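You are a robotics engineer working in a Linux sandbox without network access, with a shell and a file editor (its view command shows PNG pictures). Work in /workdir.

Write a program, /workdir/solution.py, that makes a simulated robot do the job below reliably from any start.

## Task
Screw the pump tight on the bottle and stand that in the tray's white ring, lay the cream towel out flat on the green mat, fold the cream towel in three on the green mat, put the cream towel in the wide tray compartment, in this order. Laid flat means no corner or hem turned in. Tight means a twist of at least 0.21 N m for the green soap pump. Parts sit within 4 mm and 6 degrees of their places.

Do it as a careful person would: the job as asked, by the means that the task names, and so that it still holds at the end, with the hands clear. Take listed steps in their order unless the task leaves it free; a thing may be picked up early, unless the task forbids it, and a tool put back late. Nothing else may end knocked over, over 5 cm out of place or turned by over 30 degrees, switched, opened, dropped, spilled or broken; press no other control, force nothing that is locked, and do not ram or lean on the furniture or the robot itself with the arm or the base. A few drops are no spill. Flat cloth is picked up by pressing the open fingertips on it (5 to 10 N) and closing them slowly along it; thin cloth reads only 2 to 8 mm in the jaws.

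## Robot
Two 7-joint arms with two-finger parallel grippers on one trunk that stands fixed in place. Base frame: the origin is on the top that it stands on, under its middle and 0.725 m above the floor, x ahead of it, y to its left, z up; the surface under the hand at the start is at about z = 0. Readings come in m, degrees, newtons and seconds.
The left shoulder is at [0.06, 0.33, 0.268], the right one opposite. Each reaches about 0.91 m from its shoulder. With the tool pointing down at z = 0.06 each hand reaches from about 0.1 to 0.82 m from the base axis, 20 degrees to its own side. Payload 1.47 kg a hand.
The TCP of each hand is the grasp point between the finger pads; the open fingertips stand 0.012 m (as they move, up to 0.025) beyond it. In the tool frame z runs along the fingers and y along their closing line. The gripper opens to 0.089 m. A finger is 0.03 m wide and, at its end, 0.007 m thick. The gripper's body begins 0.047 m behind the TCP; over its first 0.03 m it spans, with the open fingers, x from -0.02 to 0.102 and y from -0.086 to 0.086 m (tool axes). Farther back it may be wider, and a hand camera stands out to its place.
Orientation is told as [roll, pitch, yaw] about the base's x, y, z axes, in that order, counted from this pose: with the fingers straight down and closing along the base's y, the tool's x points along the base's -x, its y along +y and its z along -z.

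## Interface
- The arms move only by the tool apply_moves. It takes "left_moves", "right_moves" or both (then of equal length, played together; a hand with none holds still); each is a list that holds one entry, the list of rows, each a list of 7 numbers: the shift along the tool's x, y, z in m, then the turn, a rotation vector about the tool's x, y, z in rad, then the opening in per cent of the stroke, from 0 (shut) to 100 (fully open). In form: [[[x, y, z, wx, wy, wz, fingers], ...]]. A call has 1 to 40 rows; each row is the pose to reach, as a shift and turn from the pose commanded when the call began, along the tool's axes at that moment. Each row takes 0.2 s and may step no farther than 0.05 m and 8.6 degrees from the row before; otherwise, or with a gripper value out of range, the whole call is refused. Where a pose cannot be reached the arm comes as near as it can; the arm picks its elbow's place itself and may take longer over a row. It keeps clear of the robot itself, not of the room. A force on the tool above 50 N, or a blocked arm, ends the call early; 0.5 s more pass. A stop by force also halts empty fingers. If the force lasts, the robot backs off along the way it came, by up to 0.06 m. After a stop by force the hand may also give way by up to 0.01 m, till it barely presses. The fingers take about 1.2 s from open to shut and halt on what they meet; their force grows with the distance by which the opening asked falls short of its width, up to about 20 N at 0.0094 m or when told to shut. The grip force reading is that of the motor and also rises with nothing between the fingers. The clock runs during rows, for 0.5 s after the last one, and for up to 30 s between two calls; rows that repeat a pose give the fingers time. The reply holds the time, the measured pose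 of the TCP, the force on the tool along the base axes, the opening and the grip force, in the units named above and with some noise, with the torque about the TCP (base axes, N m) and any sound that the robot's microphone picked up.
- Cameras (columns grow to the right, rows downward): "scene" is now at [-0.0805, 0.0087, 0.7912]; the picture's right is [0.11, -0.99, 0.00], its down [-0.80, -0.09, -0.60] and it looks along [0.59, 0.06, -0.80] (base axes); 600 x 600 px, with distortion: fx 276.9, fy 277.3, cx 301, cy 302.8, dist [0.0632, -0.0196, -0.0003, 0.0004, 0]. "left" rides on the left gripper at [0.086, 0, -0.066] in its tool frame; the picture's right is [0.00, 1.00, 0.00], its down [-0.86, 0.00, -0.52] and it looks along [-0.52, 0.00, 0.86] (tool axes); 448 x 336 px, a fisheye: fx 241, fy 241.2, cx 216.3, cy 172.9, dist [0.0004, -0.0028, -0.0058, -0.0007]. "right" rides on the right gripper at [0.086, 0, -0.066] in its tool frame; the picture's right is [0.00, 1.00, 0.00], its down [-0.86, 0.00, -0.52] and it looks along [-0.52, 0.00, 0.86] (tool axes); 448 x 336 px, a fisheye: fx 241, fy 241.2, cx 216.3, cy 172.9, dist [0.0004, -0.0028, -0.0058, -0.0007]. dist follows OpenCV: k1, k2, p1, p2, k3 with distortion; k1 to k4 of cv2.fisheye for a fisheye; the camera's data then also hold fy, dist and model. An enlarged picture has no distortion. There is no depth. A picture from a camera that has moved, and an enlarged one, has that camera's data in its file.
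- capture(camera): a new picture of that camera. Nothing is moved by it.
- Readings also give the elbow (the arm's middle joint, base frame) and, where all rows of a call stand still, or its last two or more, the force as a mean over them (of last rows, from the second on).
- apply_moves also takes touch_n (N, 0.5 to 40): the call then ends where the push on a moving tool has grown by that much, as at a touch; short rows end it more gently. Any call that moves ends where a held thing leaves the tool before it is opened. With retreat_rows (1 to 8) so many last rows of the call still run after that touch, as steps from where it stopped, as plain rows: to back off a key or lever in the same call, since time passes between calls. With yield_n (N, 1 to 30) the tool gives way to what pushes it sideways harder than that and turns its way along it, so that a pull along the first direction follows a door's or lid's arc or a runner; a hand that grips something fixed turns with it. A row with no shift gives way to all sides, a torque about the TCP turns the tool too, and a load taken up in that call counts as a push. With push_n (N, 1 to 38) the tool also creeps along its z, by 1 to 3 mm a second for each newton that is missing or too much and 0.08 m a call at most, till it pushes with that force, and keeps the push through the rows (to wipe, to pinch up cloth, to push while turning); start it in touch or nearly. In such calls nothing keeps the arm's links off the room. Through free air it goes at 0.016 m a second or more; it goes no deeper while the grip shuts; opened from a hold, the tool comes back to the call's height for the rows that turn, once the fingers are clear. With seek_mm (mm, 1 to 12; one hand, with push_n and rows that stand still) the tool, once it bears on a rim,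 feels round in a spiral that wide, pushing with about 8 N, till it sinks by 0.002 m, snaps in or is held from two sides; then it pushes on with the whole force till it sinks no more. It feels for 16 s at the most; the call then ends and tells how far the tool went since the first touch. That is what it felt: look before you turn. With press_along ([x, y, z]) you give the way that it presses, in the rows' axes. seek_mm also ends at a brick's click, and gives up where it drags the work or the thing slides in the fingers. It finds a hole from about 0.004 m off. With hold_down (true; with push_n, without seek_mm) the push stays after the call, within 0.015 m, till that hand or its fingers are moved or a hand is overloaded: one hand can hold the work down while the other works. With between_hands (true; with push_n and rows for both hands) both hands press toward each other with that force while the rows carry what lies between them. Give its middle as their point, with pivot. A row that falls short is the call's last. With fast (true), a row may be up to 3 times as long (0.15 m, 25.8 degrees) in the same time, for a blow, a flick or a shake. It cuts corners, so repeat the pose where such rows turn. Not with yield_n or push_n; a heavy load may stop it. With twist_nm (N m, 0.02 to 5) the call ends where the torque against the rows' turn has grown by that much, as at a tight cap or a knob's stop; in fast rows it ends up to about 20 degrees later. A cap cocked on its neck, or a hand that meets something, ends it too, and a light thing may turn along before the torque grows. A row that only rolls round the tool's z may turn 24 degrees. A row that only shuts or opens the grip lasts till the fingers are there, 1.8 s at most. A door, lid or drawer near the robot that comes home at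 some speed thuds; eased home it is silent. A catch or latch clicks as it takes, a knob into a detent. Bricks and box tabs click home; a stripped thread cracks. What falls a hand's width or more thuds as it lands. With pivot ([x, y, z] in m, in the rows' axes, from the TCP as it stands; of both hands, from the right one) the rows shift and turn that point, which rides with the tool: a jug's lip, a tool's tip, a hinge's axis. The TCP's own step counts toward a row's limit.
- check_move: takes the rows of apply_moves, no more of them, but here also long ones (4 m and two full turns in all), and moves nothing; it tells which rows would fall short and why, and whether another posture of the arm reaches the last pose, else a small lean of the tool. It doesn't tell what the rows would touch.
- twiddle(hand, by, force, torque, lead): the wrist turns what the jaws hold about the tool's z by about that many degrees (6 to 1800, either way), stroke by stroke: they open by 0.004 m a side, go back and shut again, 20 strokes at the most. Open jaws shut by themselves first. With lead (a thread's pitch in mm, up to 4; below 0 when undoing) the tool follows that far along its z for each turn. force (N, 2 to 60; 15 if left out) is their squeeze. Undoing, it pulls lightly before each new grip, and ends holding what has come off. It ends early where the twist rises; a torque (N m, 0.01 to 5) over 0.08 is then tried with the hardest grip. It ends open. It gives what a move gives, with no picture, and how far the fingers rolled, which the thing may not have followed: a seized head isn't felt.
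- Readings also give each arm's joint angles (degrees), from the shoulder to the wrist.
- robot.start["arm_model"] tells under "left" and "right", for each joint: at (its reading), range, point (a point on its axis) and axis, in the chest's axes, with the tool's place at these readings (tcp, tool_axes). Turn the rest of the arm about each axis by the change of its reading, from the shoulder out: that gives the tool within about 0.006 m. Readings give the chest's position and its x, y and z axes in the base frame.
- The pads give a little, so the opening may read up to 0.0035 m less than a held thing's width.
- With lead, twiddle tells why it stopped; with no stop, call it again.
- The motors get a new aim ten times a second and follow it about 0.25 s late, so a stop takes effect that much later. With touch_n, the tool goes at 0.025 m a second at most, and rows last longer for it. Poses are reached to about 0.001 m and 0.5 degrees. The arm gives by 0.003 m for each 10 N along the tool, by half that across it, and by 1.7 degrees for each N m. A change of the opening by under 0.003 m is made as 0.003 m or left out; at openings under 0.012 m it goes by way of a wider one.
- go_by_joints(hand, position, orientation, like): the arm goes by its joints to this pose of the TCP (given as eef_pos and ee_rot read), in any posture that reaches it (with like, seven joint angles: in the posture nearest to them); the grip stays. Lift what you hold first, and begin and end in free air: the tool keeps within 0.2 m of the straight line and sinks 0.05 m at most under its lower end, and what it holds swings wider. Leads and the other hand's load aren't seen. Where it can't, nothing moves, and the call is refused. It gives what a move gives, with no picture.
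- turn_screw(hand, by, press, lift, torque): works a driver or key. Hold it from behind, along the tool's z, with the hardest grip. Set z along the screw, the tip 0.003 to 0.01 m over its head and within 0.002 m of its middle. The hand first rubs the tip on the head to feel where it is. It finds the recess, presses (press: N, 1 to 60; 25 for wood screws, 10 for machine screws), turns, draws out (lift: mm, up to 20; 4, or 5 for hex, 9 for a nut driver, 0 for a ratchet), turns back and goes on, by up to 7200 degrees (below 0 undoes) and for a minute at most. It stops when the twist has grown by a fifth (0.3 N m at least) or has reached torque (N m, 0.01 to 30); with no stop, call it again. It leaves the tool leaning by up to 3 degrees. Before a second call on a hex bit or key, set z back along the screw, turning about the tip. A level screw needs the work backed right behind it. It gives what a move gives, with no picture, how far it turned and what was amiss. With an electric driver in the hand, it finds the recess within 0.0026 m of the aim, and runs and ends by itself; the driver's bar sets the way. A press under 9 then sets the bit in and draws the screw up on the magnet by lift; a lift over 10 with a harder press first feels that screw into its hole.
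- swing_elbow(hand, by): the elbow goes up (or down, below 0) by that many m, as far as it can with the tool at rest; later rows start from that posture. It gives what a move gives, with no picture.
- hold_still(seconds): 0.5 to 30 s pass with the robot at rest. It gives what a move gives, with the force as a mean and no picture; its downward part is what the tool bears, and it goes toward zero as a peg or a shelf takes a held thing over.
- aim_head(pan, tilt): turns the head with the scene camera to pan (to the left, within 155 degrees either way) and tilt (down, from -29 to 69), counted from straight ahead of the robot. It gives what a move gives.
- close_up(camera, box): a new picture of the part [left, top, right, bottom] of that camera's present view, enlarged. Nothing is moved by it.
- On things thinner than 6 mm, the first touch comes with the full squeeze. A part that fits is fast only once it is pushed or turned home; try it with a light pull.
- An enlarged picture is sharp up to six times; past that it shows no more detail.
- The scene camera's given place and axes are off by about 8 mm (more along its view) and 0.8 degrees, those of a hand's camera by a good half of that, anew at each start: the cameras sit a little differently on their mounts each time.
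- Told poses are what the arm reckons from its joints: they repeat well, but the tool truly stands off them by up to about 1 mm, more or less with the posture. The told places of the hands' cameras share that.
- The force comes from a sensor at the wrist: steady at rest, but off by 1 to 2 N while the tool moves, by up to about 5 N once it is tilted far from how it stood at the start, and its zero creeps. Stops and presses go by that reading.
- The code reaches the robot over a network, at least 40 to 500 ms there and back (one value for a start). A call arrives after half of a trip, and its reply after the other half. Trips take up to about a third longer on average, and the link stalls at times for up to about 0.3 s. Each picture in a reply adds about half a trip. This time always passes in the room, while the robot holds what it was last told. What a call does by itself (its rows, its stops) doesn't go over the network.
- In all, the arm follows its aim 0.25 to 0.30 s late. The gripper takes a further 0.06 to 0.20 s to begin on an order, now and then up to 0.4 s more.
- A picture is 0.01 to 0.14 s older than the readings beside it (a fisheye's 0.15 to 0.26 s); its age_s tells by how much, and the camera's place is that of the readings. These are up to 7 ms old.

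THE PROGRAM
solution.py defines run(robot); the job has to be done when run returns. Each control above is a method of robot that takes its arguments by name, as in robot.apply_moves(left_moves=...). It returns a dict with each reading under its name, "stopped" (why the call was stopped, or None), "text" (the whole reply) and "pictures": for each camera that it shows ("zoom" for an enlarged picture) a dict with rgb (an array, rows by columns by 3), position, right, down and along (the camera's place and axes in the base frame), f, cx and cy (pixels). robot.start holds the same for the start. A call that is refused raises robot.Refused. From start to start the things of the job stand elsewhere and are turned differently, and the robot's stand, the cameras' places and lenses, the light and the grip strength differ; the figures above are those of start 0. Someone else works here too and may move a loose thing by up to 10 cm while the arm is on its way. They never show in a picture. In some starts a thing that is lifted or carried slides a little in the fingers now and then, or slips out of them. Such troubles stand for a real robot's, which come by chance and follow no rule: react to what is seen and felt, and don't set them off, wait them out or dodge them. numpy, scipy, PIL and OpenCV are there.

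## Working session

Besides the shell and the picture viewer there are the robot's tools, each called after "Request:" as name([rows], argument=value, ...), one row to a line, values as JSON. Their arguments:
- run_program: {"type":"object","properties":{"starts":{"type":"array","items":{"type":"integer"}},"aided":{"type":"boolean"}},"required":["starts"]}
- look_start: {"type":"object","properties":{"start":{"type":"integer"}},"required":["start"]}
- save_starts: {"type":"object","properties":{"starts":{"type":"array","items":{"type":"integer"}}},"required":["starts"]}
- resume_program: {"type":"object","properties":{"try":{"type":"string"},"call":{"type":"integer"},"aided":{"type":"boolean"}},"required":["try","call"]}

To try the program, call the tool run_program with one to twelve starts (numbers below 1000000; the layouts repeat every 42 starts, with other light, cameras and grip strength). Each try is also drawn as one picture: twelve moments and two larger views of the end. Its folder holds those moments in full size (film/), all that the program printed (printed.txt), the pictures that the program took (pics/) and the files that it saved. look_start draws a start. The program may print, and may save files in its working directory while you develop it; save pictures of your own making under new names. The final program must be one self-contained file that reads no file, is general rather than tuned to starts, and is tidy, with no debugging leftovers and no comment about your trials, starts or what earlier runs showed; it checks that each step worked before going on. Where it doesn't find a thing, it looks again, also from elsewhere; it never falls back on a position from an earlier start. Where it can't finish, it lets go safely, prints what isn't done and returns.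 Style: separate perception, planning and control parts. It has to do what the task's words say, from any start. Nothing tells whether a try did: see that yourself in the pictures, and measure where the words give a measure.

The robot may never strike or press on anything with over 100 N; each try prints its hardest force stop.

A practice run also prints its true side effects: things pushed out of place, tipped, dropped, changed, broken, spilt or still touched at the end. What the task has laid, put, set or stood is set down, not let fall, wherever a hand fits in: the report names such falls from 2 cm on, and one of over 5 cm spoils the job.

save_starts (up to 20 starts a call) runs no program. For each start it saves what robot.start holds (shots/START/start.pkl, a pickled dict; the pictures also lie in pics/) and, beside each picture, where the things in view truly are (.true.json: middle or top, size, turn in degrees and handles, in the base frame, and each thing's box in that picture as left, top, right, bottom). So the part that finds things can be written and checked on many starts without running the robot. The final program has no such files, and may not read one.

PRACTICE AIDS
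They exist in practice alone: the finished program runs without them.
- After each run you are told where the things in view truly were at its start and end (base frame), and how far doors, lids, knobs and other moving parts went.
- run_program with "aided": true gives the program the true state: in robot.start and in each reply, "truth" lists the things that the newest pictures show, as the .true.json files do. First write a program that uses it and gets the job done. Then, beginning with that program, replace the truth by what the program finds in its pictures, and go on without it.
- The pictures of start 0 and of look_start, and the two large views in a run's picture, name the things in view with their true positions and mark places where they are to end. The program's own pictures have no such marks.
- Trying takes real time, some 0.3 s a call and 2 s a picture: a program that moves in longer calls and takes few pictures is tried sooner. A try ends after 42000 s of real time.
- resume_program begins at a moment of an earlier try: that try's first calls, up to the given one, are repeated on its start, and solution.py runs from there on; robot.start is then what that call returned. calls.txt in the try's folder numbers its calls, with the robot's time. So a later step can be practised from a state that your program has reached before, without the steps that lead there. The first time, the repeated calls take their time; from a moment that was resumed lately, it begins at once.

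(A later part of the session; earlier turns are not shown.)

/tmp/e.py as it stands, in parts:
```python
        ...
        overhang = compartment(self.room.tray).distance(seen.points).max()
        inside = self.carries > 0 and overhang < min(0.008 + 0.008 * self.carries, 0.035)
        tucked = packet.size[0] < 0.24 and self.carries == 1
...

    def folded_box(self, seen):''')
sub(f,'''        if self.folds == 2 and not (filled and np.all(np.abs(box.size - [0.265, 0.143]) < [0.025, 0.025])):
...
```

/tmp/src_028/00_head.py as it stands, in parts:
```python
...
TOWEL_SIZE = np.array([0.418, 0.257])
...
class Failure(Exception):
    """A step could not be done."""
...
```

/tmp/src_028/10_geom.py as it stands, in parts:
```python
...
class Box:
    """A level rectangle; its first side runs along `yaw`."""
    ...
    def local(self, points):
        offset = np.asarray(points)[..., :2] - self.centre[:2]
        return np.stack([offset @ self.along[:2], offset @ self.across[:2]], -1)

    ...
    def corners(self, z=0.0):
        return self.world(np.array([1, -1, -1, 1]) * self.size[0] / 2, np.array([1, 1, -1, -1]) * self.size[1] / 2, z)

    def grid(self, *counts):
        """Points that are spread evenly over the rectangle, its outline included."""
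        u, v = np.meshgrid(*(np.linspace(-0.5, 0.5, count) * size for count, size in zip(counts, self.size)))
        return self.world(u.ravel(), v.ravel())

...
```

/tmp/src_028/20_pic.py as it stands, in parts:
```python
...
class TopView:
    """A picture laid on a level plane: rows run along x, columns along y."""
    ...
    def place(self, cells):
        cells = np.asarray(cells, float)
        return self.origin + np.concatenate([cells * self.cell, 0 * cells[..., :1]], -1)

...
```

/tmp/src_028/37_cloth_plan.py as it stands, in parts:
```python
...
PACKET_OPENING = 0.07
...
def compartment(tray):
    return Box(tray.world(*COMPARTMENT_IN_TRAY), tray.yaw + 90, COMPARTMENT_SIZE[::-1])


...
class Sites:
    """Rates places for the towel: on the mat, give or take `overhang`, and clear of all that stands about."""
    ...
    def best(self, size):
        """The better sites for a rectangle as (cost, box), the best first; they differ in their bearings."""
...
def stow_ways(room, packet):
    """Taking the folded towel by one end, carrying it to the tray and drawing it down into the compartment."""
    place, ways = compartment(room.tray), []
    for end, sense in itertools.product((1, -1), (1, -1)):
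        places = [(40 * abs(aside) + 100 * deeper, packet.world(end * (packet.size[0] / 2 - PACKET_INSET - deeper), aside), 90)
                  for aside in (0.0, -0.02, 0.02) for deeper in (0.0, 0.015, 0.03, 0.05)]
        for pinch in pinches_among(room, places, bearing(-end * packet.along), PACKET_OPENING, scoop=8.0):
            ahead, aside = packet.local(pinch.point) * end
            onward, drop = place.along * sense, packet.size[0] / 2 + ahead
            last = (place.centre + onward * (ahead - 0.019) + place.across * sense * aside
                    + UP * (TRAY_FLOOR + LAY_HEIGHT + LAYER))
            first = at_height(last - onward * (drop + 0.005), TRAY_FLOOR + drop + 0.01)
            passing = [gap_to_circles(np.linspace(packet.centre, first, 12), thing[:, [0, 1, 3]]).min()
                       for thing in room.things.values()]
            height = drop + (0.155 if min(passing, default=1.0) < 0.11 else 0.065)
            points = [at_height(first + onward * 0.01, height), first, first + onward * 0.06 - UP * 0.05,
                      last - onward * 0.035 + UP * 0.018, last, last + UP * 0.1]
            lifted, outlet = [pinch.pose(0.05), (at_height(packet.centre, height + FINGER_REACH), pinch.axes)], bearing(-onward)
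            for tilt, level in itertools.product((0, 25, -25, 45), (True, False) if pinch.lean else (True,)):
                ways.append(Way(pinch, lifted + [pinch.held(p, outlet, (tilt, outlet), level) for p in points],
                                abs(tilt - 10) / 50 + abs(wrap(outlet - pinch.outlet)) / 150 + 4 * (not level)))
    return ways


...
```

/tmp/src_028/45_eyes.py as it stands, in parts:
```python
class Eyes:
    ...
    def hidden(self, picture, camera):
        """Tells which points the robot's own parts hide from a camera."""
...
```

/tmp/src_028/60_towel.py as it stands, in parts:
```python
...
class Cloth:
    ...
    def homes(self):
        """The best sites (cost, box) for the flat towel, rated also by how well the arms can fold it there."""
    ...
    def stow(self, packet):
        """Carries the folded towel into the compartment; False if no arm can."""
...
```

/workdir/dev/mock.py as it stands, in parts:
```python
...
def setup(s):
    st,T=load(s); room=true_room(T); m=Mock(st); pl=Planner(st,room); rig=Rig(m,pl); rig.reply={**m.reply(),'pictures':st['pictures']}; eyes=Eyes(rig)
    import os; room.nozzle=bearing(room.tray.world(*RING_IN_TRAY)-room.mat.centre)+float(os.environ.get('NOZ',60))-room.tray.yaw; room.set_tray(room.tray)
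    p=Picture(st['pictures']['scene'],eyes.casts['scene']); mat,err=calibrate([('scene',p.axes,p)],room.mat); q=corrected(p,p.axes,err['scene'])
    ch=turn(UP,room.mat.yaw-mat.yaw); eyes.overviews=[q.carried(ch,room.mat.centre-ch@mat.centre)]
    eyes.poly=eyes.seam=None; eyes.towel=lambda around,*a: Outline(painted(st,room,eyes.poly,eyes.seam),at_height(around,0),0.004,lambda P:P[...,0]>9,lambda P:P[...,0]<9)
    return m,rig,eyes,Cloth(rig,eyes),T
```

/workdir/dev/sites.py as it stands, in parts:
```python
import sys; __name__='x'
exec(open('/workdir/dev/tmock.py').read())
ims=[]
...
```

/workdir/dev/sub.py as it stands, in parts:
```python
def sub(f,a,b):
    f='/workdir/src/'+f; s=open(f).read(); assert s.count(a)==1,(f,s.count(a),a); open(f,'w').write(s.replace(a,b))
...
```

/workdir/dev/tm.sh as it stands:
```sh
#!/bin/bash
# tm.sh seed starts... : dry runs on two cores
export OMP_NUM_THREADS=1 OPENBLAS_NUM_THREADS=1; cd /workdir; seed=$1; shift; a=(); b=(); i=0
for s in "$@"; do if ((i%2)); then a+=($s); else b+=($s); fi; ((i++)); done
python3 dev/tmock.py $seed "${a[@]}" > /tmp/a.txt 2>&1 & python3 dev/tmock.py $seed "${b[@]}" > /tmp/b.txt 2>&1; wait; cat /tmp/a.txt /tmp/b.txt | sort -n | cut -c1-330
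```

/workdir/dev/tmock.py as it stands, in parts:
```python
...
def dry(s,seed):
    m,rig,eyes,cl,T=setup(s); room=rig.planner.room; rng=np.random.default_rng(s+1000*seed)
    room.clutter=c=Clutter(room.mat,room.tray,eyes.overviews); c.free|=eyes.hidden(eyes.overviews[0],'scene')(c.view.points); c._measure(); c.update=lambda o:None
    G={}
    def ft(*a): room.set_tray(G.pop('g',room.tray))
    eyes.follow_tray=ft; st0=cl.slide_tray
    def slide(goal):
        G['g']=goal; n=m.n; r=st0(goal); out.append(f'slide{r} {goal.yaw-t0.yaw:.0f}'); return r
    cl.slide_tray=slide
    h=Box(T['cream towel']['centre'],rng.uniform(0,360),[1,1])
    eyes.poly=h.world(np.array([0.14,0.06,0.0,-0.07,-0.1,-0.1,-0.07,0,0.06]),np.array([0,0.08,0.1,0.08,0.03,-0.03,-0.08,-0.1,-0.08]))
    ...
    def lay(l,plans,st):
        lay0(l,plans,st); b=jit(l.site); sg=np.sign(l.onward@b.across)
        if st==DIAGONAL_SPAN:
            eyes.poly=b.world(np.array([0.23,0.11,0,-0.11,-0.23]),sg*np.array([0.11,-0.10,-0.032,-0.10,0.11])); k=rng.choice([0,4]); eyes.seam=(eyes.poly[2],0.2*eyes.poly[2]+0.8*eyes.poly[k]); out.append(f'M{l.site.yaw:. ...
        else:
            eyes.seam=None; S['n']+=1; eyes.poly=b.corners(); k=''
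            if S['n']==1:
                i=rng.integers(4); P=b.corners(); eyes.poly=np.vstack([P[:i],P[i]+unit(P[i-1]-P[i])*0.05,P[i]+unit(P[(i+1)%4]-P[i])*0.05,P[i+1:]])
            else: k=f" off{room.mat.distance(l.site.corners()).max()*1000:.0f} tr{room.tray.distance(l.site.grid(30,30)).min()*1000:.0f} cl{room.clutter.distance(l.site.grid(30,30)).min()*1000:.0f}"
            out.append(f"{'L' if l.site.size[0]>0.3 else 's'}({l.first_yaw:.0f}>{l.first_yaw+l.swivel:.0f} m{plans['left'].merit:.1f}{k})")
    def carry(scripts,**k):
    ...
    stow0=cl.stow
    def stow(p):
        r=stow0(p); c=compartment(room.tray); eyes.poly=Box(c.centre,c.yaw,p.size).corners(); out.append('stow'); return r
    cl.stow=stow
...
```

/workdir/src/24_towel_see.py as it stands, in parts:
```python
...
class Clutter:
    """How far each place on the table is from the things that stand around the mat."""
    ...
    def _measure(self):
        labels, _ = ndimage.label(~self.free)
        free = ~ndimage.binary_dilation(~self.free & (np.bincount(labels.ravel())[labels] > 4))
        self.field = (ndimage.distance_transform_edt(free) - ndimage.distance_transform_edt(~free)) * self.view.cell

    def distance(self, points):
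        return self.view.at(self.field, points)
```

```bash
cd /workdir; sed -i "s#f='src/#f='#" /tmp/e.py; python3 - <<'E'
s=open('/tmp/e.py').read()
a=s.index("        inside = self.carries > 0"); b=s.index("    def folded_box(self, seen):''')",a)
s=s[:a]+'''        inside = overhang < min(0.008 + 0.008 * self.carries, 0.035)
        tucked = packet.size[0] < 0.24 and self.carries < 2
        if (tucked or not inside) and self.cloth.stow(packet, by_other_end=inside):
            self.carries += 1
        elif inside:
            self.stowed = True
        else:
            raise Failure("the folded towel can't be carried to the tray")

'''+s[b:]
open('/tmp/e.py','w').write(s)
E
python3 /tmp/e.py; sed -n 38,88p src/62_laundry.py; cat src/*.py > /tmp/sol.py; python3 dev/undef.py /tmp/sol.py; awk 'length>130' /tmp/sol.py; cat dev/mock.py | head -90
```

```text
        if self.homes is None or self.tray is not self.room.tray:
            self.homes, self.tray = self.cloth.homes(), self.room.tray

    def step(self):
        """Does what is next, until the folded towel is seen to lie in the compartment."""
        room, carried = self.room, self.carries > 0
        seen = self.cloth.look((compartment(room.tray) if carried else room.mat).centre,
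                               LAYER * (0.7 + 0.6 * self.folds) + TRAY_FLOOR * carried)
        box = self.folded_box(seen)
        if self.folds == 2:
            self.put_away(seen, box)
            return
        self.carries = 0
        if self.folds == 1:
            folded = self.cloth.fold([box], box.size[0] / 2, 2 * LAYER)
        else:
            folded = self.lies_flat(seen) and self.cloth.fold([box, box.facing(box.yaw + 180)], FIRST_FLAP, LAYER)
        if folded:
            self.folds, self.open_end, self.cloth.chooser.doubt = self.folds + 1, folded.yaw + 180, 0.0
            self.stalls, self.best_share, self.tried = 0, 0.0, [folded.yaw]
        else:
            self.folds = 0
            self.spread(seen)

    def put_away(self, seen, packet):
        """Carries the folded towel to the tray unless it lies there well; as each carry rumples it, more and more may pass."""
        self.cloth.eyes.follow_tray()
        overhang = compartment(self.room.tray).distance(seen.points).max()
        inside = overhang < min(0.008 + 0.008 * self.carries, 0.035)
        tucked = packet.size[0] < 0.24 and self.carries < 2
        if (tucked or not inside) and self.cloth.stow(packet, by_other_end=inside):
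            self.carries += 1
        elif inside:
            self.stowed = True
        else:
            raise Failure("the folded towel can't be carried to the tray")

    def folded_box(self, seen):
        """The rectangle that the towel fills; folds that don't show as they should no longer count."""
        box = seen.rectangle()
        filled = seen.share * TOWEL_SIZE.prod() / box.size.prod() > 0.88
        least, most = ([0.2, 0.118], [0.295, 0.175]) if self.carries else ([0.24, 0.118], [0.29, 0.168])
        if self.folds == 2 and not (filled and np.all((least < box.size) & (box.size < most))):
            self.folds, self.open_end = 1, self.open_end + 180
        if self.folds == 1:
            facing = box.facing(self.open_end)
            if filled and np.all(np.abs(facing.size - [0.279, 0.262]) < [0.025, 0.025]):
                return facing
            self.folds = 0
        return box

# kinematic stand-in for the robot, for dry runs
exec(open('/workdir/dev/off.py').read())
class Mock:
    class Refused(Exception): pass
    def __init__(s,st):
        s.start=st; s.arms={h:Arm(st,h) for h in HANDS}; s.q={h:np.radians(st[h+'_joint angles']) for h in HANDS}; s.g={h:0.0888 for h in HANDS}; s.t=0; s.n=0; s.short=[]
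    def pose(s,h):
        p,a=s.arms[h].forward(s.q[h][None])[:2]; return p[0],a[0]
    def reply(s,stopped=None,text=''):
        s.n+=1; r=dict(clock=round(s.t,1),stopped=stopped,text=text,pictures={})
        for h in HANDS:
            p,a=s.pose(h); r.update({h+'_eef_pos':p.tolist(),h+'_ee_rot':reading_from_axes(a).tolist(),h+'_finger_gap':s.g[h],h+'_force':[0,0,0],h+'_wrist_torque':[0,0,0],h+'_joint angles':np.degrees(s.q[h]).tolist(),h+'_grasp_force':0})
        return r
    def go_by_joints(s,hand,position,orientation,like):
        s.t+=1.5+np.abs(s.q[hand]-np.radians(like)).max()*0.8; s.q[hand]=np.radians(like); return s.reply()
    def hold_still(s,seconds): s.t+=seconds; return s.reply()
    def swing_elbow(s,hand,by):
        arm=s.arms[hand]; p,a=s.pose(hand); z=lambda q:arm.balls(q)[:,FIRST_ELBOW_BALL,2]; q=s.q[hand][None]; z0=z(q)[0]
        for _ in range(60):
            c,miss=arm.solve(q+np.random.default_rng(_).normal(0,0.05,(12,7)),np.tile(p,(12,1)),np.tile(a,(12,1,1)),6); ok=(miss<1e-3)&(arm.room_in_joints(c)>0)
            if not ok.any() or z(q)[0]>z0+by: break
            q=c[ok][[z(c[ok]).argmax()]]
        s.q[hand]=q[0]; s.t+=3; return s.reply()
    def check_move(s,**k): return dict(text='ok')
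    def apply_moves(s,touch_n=None,push_n=None,press_along=None,**k):
        stopped=None; text=''
        for key,(rows,) in k.items():
            h=key[:-6]; p0,a0=s.pose(h); last=np.zeros(6); assert 1<=len(rows)<=40,len(rows)
            for r in rows:
                r=np.array(r); assert np.linalg.norm(r[:3]-last[:3])<=0.0501 and np.degrees((Rotation.from_rotvec(last[3:6]).inv()*Rotation.from_rotvec(r[3:6])).magnitude())<8.61 and 0<=r[6]<=100,(r,last); last=r[:6]
                p=p0+a0@r[:3]; a=a0@Rotation.from_rotvec(r[3:6]).as_matrix(); s.g[h]=max(0.004,r[6]/100*0.089)
                if touch_n and (p+a[:,2]*tip_reach(s.g[h]))[2]<0.001: stopped='touch'; break
                q,miss=s.arms[h].solve(s.q[h][None],p[None],a[None],8); s.q[h]=q[0]
                if miss[0]>0.004 or s.arms[h].room_in_joints(q)[0]<0: text='out of reach'; s.short.append((s.n,h,p.round(3)))
        s.t+=0.2*len(rows)+0.7
        return s.reply(stopped,text)
def painted(st,room,poly,seam=None):
    n=1100; f=700; pos=at_height(np.mean(poly,0),0.8)
    pic=Picture(dict(rgb=np.zeros((n,n,3),np.uint8),f=f,cx=n/2,cy=n/2,position=pos,right=[0,-1,0],down=[-1,0,0],along=[0,0,-1]))
    col=lambda k,l:(np.exp([HUES[k][0],0,HUES[k][1]])*l).tolist()
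    pic.rgb[:]=col(MAT,80); cv2.fillPoly(pic.rgb,[np.round(pic.project(np.array(poly)*[1,1,0]+[0,0,0.004])*16).astype(np.int32)],col(TOWEL,160),shift=4)
    if seam is not None: cv2.line(pic.rgb,*[tuple(int(v) for v in np.round(pic.project(at_height(q,0.004))*16)) for q in seam],col(TOWEL,120),2,cv2.LINE_AA,4)
    return pic
def setup(s):
    st,T=load(s); room=true_room(T); m=Mock(st); pl=Planner(st,room); rig=Rig(m,pl); rig.reply={**m.reply(),'pictures':st['pictures']}; eyes=Eyes(rig)
    import os; room.nozzle=bearing(room.tray.world(*RING_IN_TRAY)-room.mat.centre)+float(os.environ.get('NOZ',60))-room.tray.yaw; room.set_tray(room.tray)
    p=Picture(st['pictures']['scene'],eyes.casts['scene']); mat,err=calibrate([('scene',p.axes,p)],room.mat); q=corrected(p,p.axes,err['scene'])
    ch=turn(UP,room.mat.yaw-mat.yaw); eyes.overviews=[q.carried(ch,room.mat.centre-ch@mat.centre)]
    eyes.poly=eyes.seam=None; eyes.towel=lambda around,*a: Outline(painted(st,room,eyes.poly,eyes.seam),at_height(around,0),0.004,lambda P:P[...,0]>9,lambda P:P[...,0]<9)
    return m,rig,eyes,Cloth(rig,eyes),T
```

```bash
cd /workdir; cat > /tmp/e.py <<'E'
exec(open('/workdir/dev/sub.py').read())
f='37_cloth_plan.py'
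sub(f,"    place, ways = compartment(room.tray), []\n    for end, sense","    place, length, ways = compartment(room.tray), max(packet.size[0], TOWEL_SIZE[1]), []\n    for end, sense")
sub(f,"""            onward, drop = place.along * sense, packet.size[0] / 2 + ahead
            loose = max(packet.size[0] - drop - PACKET_OPENING / 2, 0)
            last = (place.centre + onward * (ahead - 0.019) + place.across * sense * aside
""","""            onward, inset = place.along * sense, packet.size[0] / 2 - ahead
            drop, loose = length - inset, max(inset - PACKET_OPENING / 2, 0)
            last = (place.centre + onward * (length / 2 - inset - 0.019) + place.across * sense * aside
""")
s=open('/workdir/dev/tmock.py').read()
s=s.replace("c._measure(); c.update","\n    for t_ in T.values():\n        if 'module' in t_['name'] or 'board' in t_['name'] or 'guard' in t_['name']: c.free&=Box(t_['centre'],t_['yaw'],t_['size'][:2]).distance(c.view.points)>-0.003\n    c._measure(); c.update")
s=s.replace("""    def stow(p):
        r=stow0(p);""","""    pin0=cl.pinch
    def pin(ps,push=8):
        if push==10: S['p']=list(ps.values())[0]
        pin0(ps,push)
    cl.pinch=pin
    def stow(p,**k):
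        r=stow0(p,**k); l=p.local(S['p'].point) if r else [0,0]; out.append(f'in{(p.size[0]/2-abs(l[0]))*1000:.0f}/{l[1]*1000:.0f}');""")
s=s.replace("""m{plans['left'].merit:.1f}{k})")""","""m{plans['left'].merit:.1f}{k} sw{min(99,room.clutter.distance(Box(l.start,l.site.yaw,[l.span+0.04,0]).grid(31,1)).min()*1000):.0f})")""")
s=s.replace("""out.append(f'M{l.site.yaw:.0f}')""","""out.append(f'M{l.site.yaw:.0f} sw{min(99,room.clutter.distance(Box(l.start,l.site.yaw,[l.span+0.04,0]).grid(31,1)).min()*1000):.0f}')""")
open('/workdir/dev/tmock.py','w').write(s)
E
python3 /tmp/e.py; time dev/tm.sh 3 0 2 4 6 8 9 11 12 13 14 16 18 20 21 22 25 26 28 29 30 31 32 33 34 37 38 39 40
```

```text
Still running in the background as job /tmp/bash_jobs.1000/eaaf431ebcb9 (pid 19841).
```

```bash
cat /tmp/bash_jobs.1000/eaaf431ebcb9/stdout /tmp/bash_jobs.1000/eaaf431ebcb9/stderr
```

```text
0 t=253 cpu=12.2 prep12s c1.6 trail-r M90 sw99 L(57>0 m10.0 sw99) L(179>180 m10.3 off9 tr14 cl31 sw69) fold181 fold1 in12/0 stow stowed
2 t=253 cpu=19.1 prep13s c1.3 trail-l M0 sw99 L(147>180 m9.8 sw53) s(89>90 m9.3 off9 tr26 cl36 sw99) fold178 fold358 in12/-0 stow stowed
4 t=251 cpu=11.8 prep11s c0.3 trail-l M60 sw55 L(28>90 m10.6 sw88) L(88>90 m10.7 off-34 tr24 cl35 sw83) fold92 fold272 in12/-0 stow stowed
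6 t=251 cpu=16.5 prep10s c0.0 trail-l M90 sw27 L(61>90 m10.3 sw99) L(95>90 m10.8 off-15 tr28 cl57 sw54) fold89 fold269 in12/0 stow stowed
8 t=248 cpu=14.9 prep14s c0.9 trail-l M0 sw99 L(35>90 m9.8 sw94) L(85>180 m9.1 off9 tr47 cl121 sw99) fold181 fold1 in12/-0 stow stowed
9 t=244 cpu=14.8 prep16s c0.6 trail-l M0 sw76 L(33>84 m10.0 sw72) L(89>0 m9.5 off9 tr48 cl94 sw89) fold182 fold2 in12/-0 stow stowed
11 t=395 cpu=9.2 prep12s c3.8 trail-r M90 sw99 MISHAP(out of reach [(34, 'left', array([0.421, 0.223, 0.06 ]))]) MISHAP(out of reach [(52, 'left', array([0.421, 0.223, 0.06 ]))]) trail-l M90 sw99 L(63>84 m11.5 sw-5) L(76>84 m10.9 off24 tr23 cl23 sw99) fold85 fold265 in18/-0 stow stowed
12 t=270 cpu=15.7 prep6s c1.3 trail-l M0 sw99 L(33>180 m8.8 sw99) L(182>180 m10.3 off9 tr33 cl90 sw57) fold181 fold1 in12/-0 stow stowed
13 t=248 cpu=15.3 prep10s c1.4 trail-l M90 sw70 L(60>90 m10.8 sw99) L(99>90 m11.0 off9 tr27 cl63 sw31) fold273 fold93 in12/0 stow stowed
14 t=245 cpu=15.7 prep11s c1.3 trail-l M60 sw24 L(29>0 m10.6 sw99) s(92>90 m8.3 off9 tr22 cl91 sw99) fold181 fold1 in12/0 stow stowed
16 t=244 cpu=15.1 prep14s c0.1 trail-r M90 sw35 L(59>90 m9.8 sw74) L(88>90 m10.8 off-12 tr25 cl35 sw32) fold90 fold270 in12/0 stow stowed
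18 t=246 cpu=14.6 prep13s c1.3 trail-l M60 sw22 L(28>0 m10.6 sw99) s(86>90 m9.6 off9 tr23 cl36 sw99) fold181 fold1 in12/0 stow stowed
20 t=255 cpu=15.5 prep13s c1.3 trail-r M180 sw99 L(149>180 m10.2 sw99) s(90>90 m9.6 off9 tr27 cl137 sw99) fold183 fold3 in12/0 stow stowed
21 t=252 cpu=15.7 prep14s c1.3 trail-r M96 sw98 L(125>180 m9.6 sw99) s(93>90 m10.2 off9 tr34 cl134 sw99) fold183 fold3 in12/0 stow stowed
22 t=244 cpu=14.3 prep12s c1.3 trail-l M84 sw99 L(52>0 m10.0 sw99) L(3>0 m8.6 off9 tr17 cl71 sw86) fold181 fold1 in12/-0 stow stowed
25 t=249 cpu=13.7 prep10s c1.1 trail-l M60 sw99 L(96>60 m9.9 sw27) s(154>150 m8.6 off16 tr18 cl40 sw99) fold60 fold240 in12/0 stow stowed
26 t=247 cpu=15.7 prep11s c1.0 trail-l M0 sw95 L(148>105 m10.4 sw99) s(11>90 m6.6 off9 tr23 cl111 sw99) fold178 fold358 in12/-0 stow stowed
28 t=266 cpu=16.8 prep6s c1.4 trail-l M0 sw99 L(30>180 m9.9 sw99) s(87>90 m10.2 off9 tr20 cl56 sw99) fold180 fold360 in12/0 stow stowed
29 t=273 cpu=12.9 prep9s c1.4 trail-r M180 sw94 L(144>0 m8.4 sw99) s(90>90 m6.4 off9 tr116 cl34 sw58) fold178 fold357 in12/-0 stow stowed
30 t=268 cpu=15.2 prep14s c1.3 trail-r M180 sw99 L(147>180 m9.3 sw98) s(92>90 m8.5 off9 tr23 cl131 sw99) fold1 fold181 in12/-0 stow stowed
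31 t=245 cpu=12.0 prep9s c1.5 trail-l M60 sw26 L(89>0 m9.3 sw99) s(89>90 m9.4 off9 tr16 cl66 sw99) fold183 fold3 in12/0 stow stowed
32 t=250 cpu=14.9 prep10s c1.3 trail-l M0 sw99 L(33>0 m10.2 sw99) s(95>90 m10.5 off9 tr26 cl128 sw99) fold184 fold4 in12/-0 stow stowed
33 t=305 cpu=14.7 prep9s c0.9 trail-l M60 sw85 L(27>90 m10.6 sw99) trail-l M60 sw85 L(92>90 m10.1 off0 tr17 cl28 sw99) fold91 fold271 in12/0 stow stowed
34 t=248 cpu=15.2 prep12s c1.3 trail-l M84 sw85 L(114>180 m8.6 sw95) s(92>90 m8.6 off9 tr23 cl96 sw99) fold180 fold360 in12/-0 stow stowed
37 t=257 cpu=16.2 prep14s c1.3 trail-l M0 sw99 L(149>180 m9.8 sw57) s(88>90 m9.5 off9 tr23 cl41 sw99) fold179 fold359 in12/-0 stow stowed
38 t=248 cpu=11.7 prep6s c1.9 trail-l M84 sw99 L(116>90 m9.8 sw20) L(84>90 m9.5 off9 tr14 cl41 sw99) fold269 fold89 in12/-0 stow stowed
39 t=242 cpu=15.3 prep9s c1.3 trail-l M0 sw99 L(146>180 m10.5 sw99) L(177>180 m10.6 off9 tr28 cl140 sw99) fold179 fold359 in18/-0 stow stowed
40 t=257 cpu=9.9 prep11s c2.1 trail-l M84 sw91 L(117>30 m7.4 sw67) s(120>120 m8.8 off55 tr10 cl22 sw99) fold208 fold28 in18/0 stow stowed

real	12m9.782s
user	23m7.898s
sys	0m33.658s
```

```bash
cd /workdir; cat > /tmp/d.py <<'E'
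import sys
s_=open('/workdir/dev/tmock.py').read(); exec(s_[:s_.index("def dry")])
ims=[]
for s in map(int,sys.argv[1:]):
    m,rig,eyes,cl,T=setup(s); room=rig.planner.room
    room.clutter=c=Clutter(room.mat,room.tray,eyes.overviews); c.free|=eyes.hidden(eyes.overviews[0],'scene')(c.view.points)
    for t_ in T.values():
        if 'module' in t_['name'] or 'board' in t_['name'] or 'guard' in t_['name']: c.free&=Box(t_['centre'],t_['yaw'],t_['size'][:2]).distance(c.view.points)>-0.003
    c._measure()
    print(s,room.mat.centre,room.mat.yaw,room.tray.centre,room.tray.yaw)
    for cost,b in Sites(room,0.025).best(TOWEL_SIZE): print('  best',round(cost,1),b.centre,round(b.yaw),round(room.mat.distance(b.corners()).max()*1000))
    H=cl.homes()
    for cost,b in H: print('  home',round(cost,1),b.centre,round(b.yaw))
    v=TopView(eyes.overviews[0],room.mat.centre,0.45,0.002); im=np.clip(v.colours*200/np.percentile(v.colours,96),0,255).astype(np.uint8)[:,:,::-1].copy()
    F=c.distance(v.points); k=(F<0).astype(np.uint8); im[k!=cv2.erode(k,np.ones((3,3),np.uint8))]=(0,0,255)
    for cost,b in H: k=(b.distance(v.points)<0).astype(np.uint8); im[k!=cv2.erode(k,np.ones((3,3),np.uint8))]=(0,255,255)
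    ims.append(im[::-1,::-1])
cv2.imwrite('/tmp/q.png',np.hstack(ims))
E
python3 /tmp/d.py 11 40 25
```

```text
11 [0.52  0.015 0.   ] -180.0 [0.227 0.002 0.   ] 171.0
  best 3.8 [0.52   0.0181 0.    ] 84 24
  best 9.5 [0.5856 0.0213 0.    ] 120 51
  home 0.0 [0.52   0.0181 0.    ] 84
40 [0.385 0.12  0.   ] -90.0 [ 0.557 -0.143  0.   ] -99.0
  best 2.1 [0.3819 0.1731 0.    ] 0 12
  best 5.7 [0.3006 0.1419 0.    ] 84 34
  best 6.8 [0.3569 0.145  0.    ] 60 44
  best 6.9 [0.3819 0.1637 0.    ] 45 42
  best 7.3 [0.385  0.1387 0.    ] 30 45
  home 0.0 [0.3819 0.1731 0.    ] 0
25 [0.335 0.07  0.   ] -90.0 [ 0.448 -0.279  0.   ] 133.0
  best 1.1 [0.2725 0.0825 0.    ] 90 -9
  best 1.4 [0.335  0.0731 0.    ] 0 9
  best 2.0 [0.335 0.07  0.   ] 60 16
  best 2.9 [0.3288 0.0856 0.    ] 120 22
  best 5.6 [0.335  0.0575 0.    ] 45 39
  best 6.5 [0.335  0.0825 0.    ] 135 39
  best 6.8 [0.335  0.0388 0.    ] 30 45
  home 1.1 [0.2725 0.0825 0.    ] 90
  home 1.6 [0.335  0.0731 0.    ] 0
  home 0.0 [0.335 0.07  0.   ] 60
```

View /tmp/q.png

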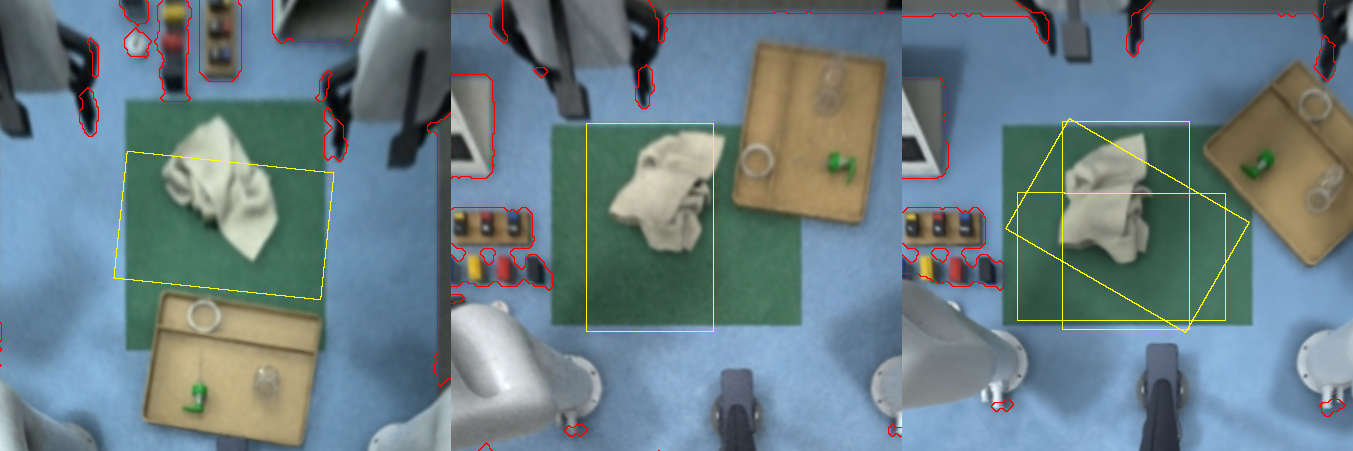

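```bash
cd /workdir; time dev/tm.sh 3 1 3 5 7 10 15 17 19 23 24 27 35 36 41
```

```text
1 t=255 cpu=10.1 prep5s c1.8 trail-l M90 sw99 L(120>90 m8.0 sw99) L(83>90 m9.4 off9 tr14 cl133 sw99) fold269 fold89 in12/-0 stow stowed
3 t=255 cpu=8.3 prep5s c5.5 trail-l M90 sw54 L(122>90 m9.5 sw99) L(88>90 m9.9 off31 tr22 cl13 sw65) fold89 fold269 in25/0 stow stowed
5 t=265 cpu=10.4 slideTrue 22 prep9s c4.5 SLID[ 0.032 -0.014] c1.9 trail-l M90 sw99 L(120>90 m8.3 sw99) L(93>90 m9.6 off9 tr25 cl126 sw99) fold90 fold270 in12/0 stow stowed
7 t=263 cpu=11.8 slideTrue -11 prep7s c1.9 SLID[0.034 0.007] c1.6 trail-r M90 sw99 L(119>90 m10.0 sw99) L(84>90 m10.3 off9 tr16 cl178 sw99) fold90 fold270 in12/0 stow stowed
10 t=259 cpu=10.3 slideTrue 11 prep6s c2.0 SLID[ 0.033 -0.01 ] c1.7 trail-r M90 sw99 L(61>90 m9.9 sw99) L(93>90 m9.4 off9 tr24 cl150 sw99) fold88 fold268 in31/-0 stow stowed
15 t=258 cpu=8.8 prep8s c5.6 trail-l M90 sw62 L(60>90 m8.5 sw99) L(97>90 m8.9 off31 tr6 cl13 sw98) fold87 fold267 in12/-0 stow stowed
17 t=267 cpu=10.7 slideTrue 11 prep7s c11.4 SLID[0.035 0.001] c4.1 trail-l M84 sw99 L(50>84 m8.8 sw99) L(85>84 m7.2 off24 tr12 cl111 sw78) fold263 fold83 in18/0 stow stowed
19 t=276 cpu=9.6 slideTrue 22 prep8s c15.7 SLID[0.035 0.003] c4.2 trail-l M84 sw95 L(53>84 m8.3 sw99) L(79>84 m8.0 off24 tr10 cl110 sw99) fold264 fold84 in12/-0 stow stowed
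23 t=250 cpu=10.5 prep8s c5.1 trail-l M84 sw89 L(50>84 m9.0 sw99) L(74>84 m9.9 off34 tr1 cl13 sw52) fold261 fold81 in12/0 stow stowed
24 t=283 cpu=9.5 slideTrue 0 prep11s c3.1 SLID[ 0.035 -0.004] c2.0 trail-l M90 sw99 L(121>90 m8.6 sw99) L(89>90 m9.3 off9 tr33 cl123 sw99) fold271 fold91 in12/0 stow stowed
27 t=269 cpu=9.5 slideTrue 22 prep9s c4.9 SLID[0.035 0.005] c2.1 trail-l M90 sw99 L(61>60 m7.5 sw99) L(53>90 m6.7 off9 tr48 cl119 sw99) fold269 fold89 in12/0 stow stowed
35 t=254 cpu=9.7 prep3s c1.8 trail-l M90 sw99 L(126>90 m9.7 sw99) L(88>90 m10.1 off9 tr13 cl135 sw99) fold271 fold91 in24/-0 stow stowed
36 t=278 cpu=9.9 slideTrue -22 prep7s c11.1 SLID[0.034 0.008] c1.9 trail-l M90 sw99 L(120>90 m8.2 sw99) L(88>90 m6.0 off9 tr18 cl138 sw99) fold268 fold88 in24/-0 stow stowed
41 t=270 cpu=6.9 slideTrue 22 prep8s c2.6 SLID[0.034 0.006] c1.7 trail-l M90 sw99 L(121>90 m9.7 sw99) L(92>90 m10.4 off9 tr31 cl150 sw99) fold268 fold88 in18/0 stow stowed
real	4m32.117s
user	8m16.922s
sys	0m10.194s
```

```bash
cd /workdir; cat src/*.py > solution.py; python3 dev/undef.py solution.py; awk 'length>130' solution.py; python3 -m py_compile solution.py; rm -rf /tmp/src_029; cp -r src /tmp/src_029; for r in 027 028; do ls -d runs/${r}_start* | sed 's/.*start//' | awk '{printf "%d ",$1%42}'; echo; done; timeout 500 python3 dev/pmock.py 0 0 23 2>&1 | cut -c1-250
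```

```text
0 1 5 6 11 17 19 25 27 32 36 41 
2 3 7 9 13 16 19 21 23 29 35 38 
23 ok noz 154 near 0.18 t=92 cpu=5 [] []
```

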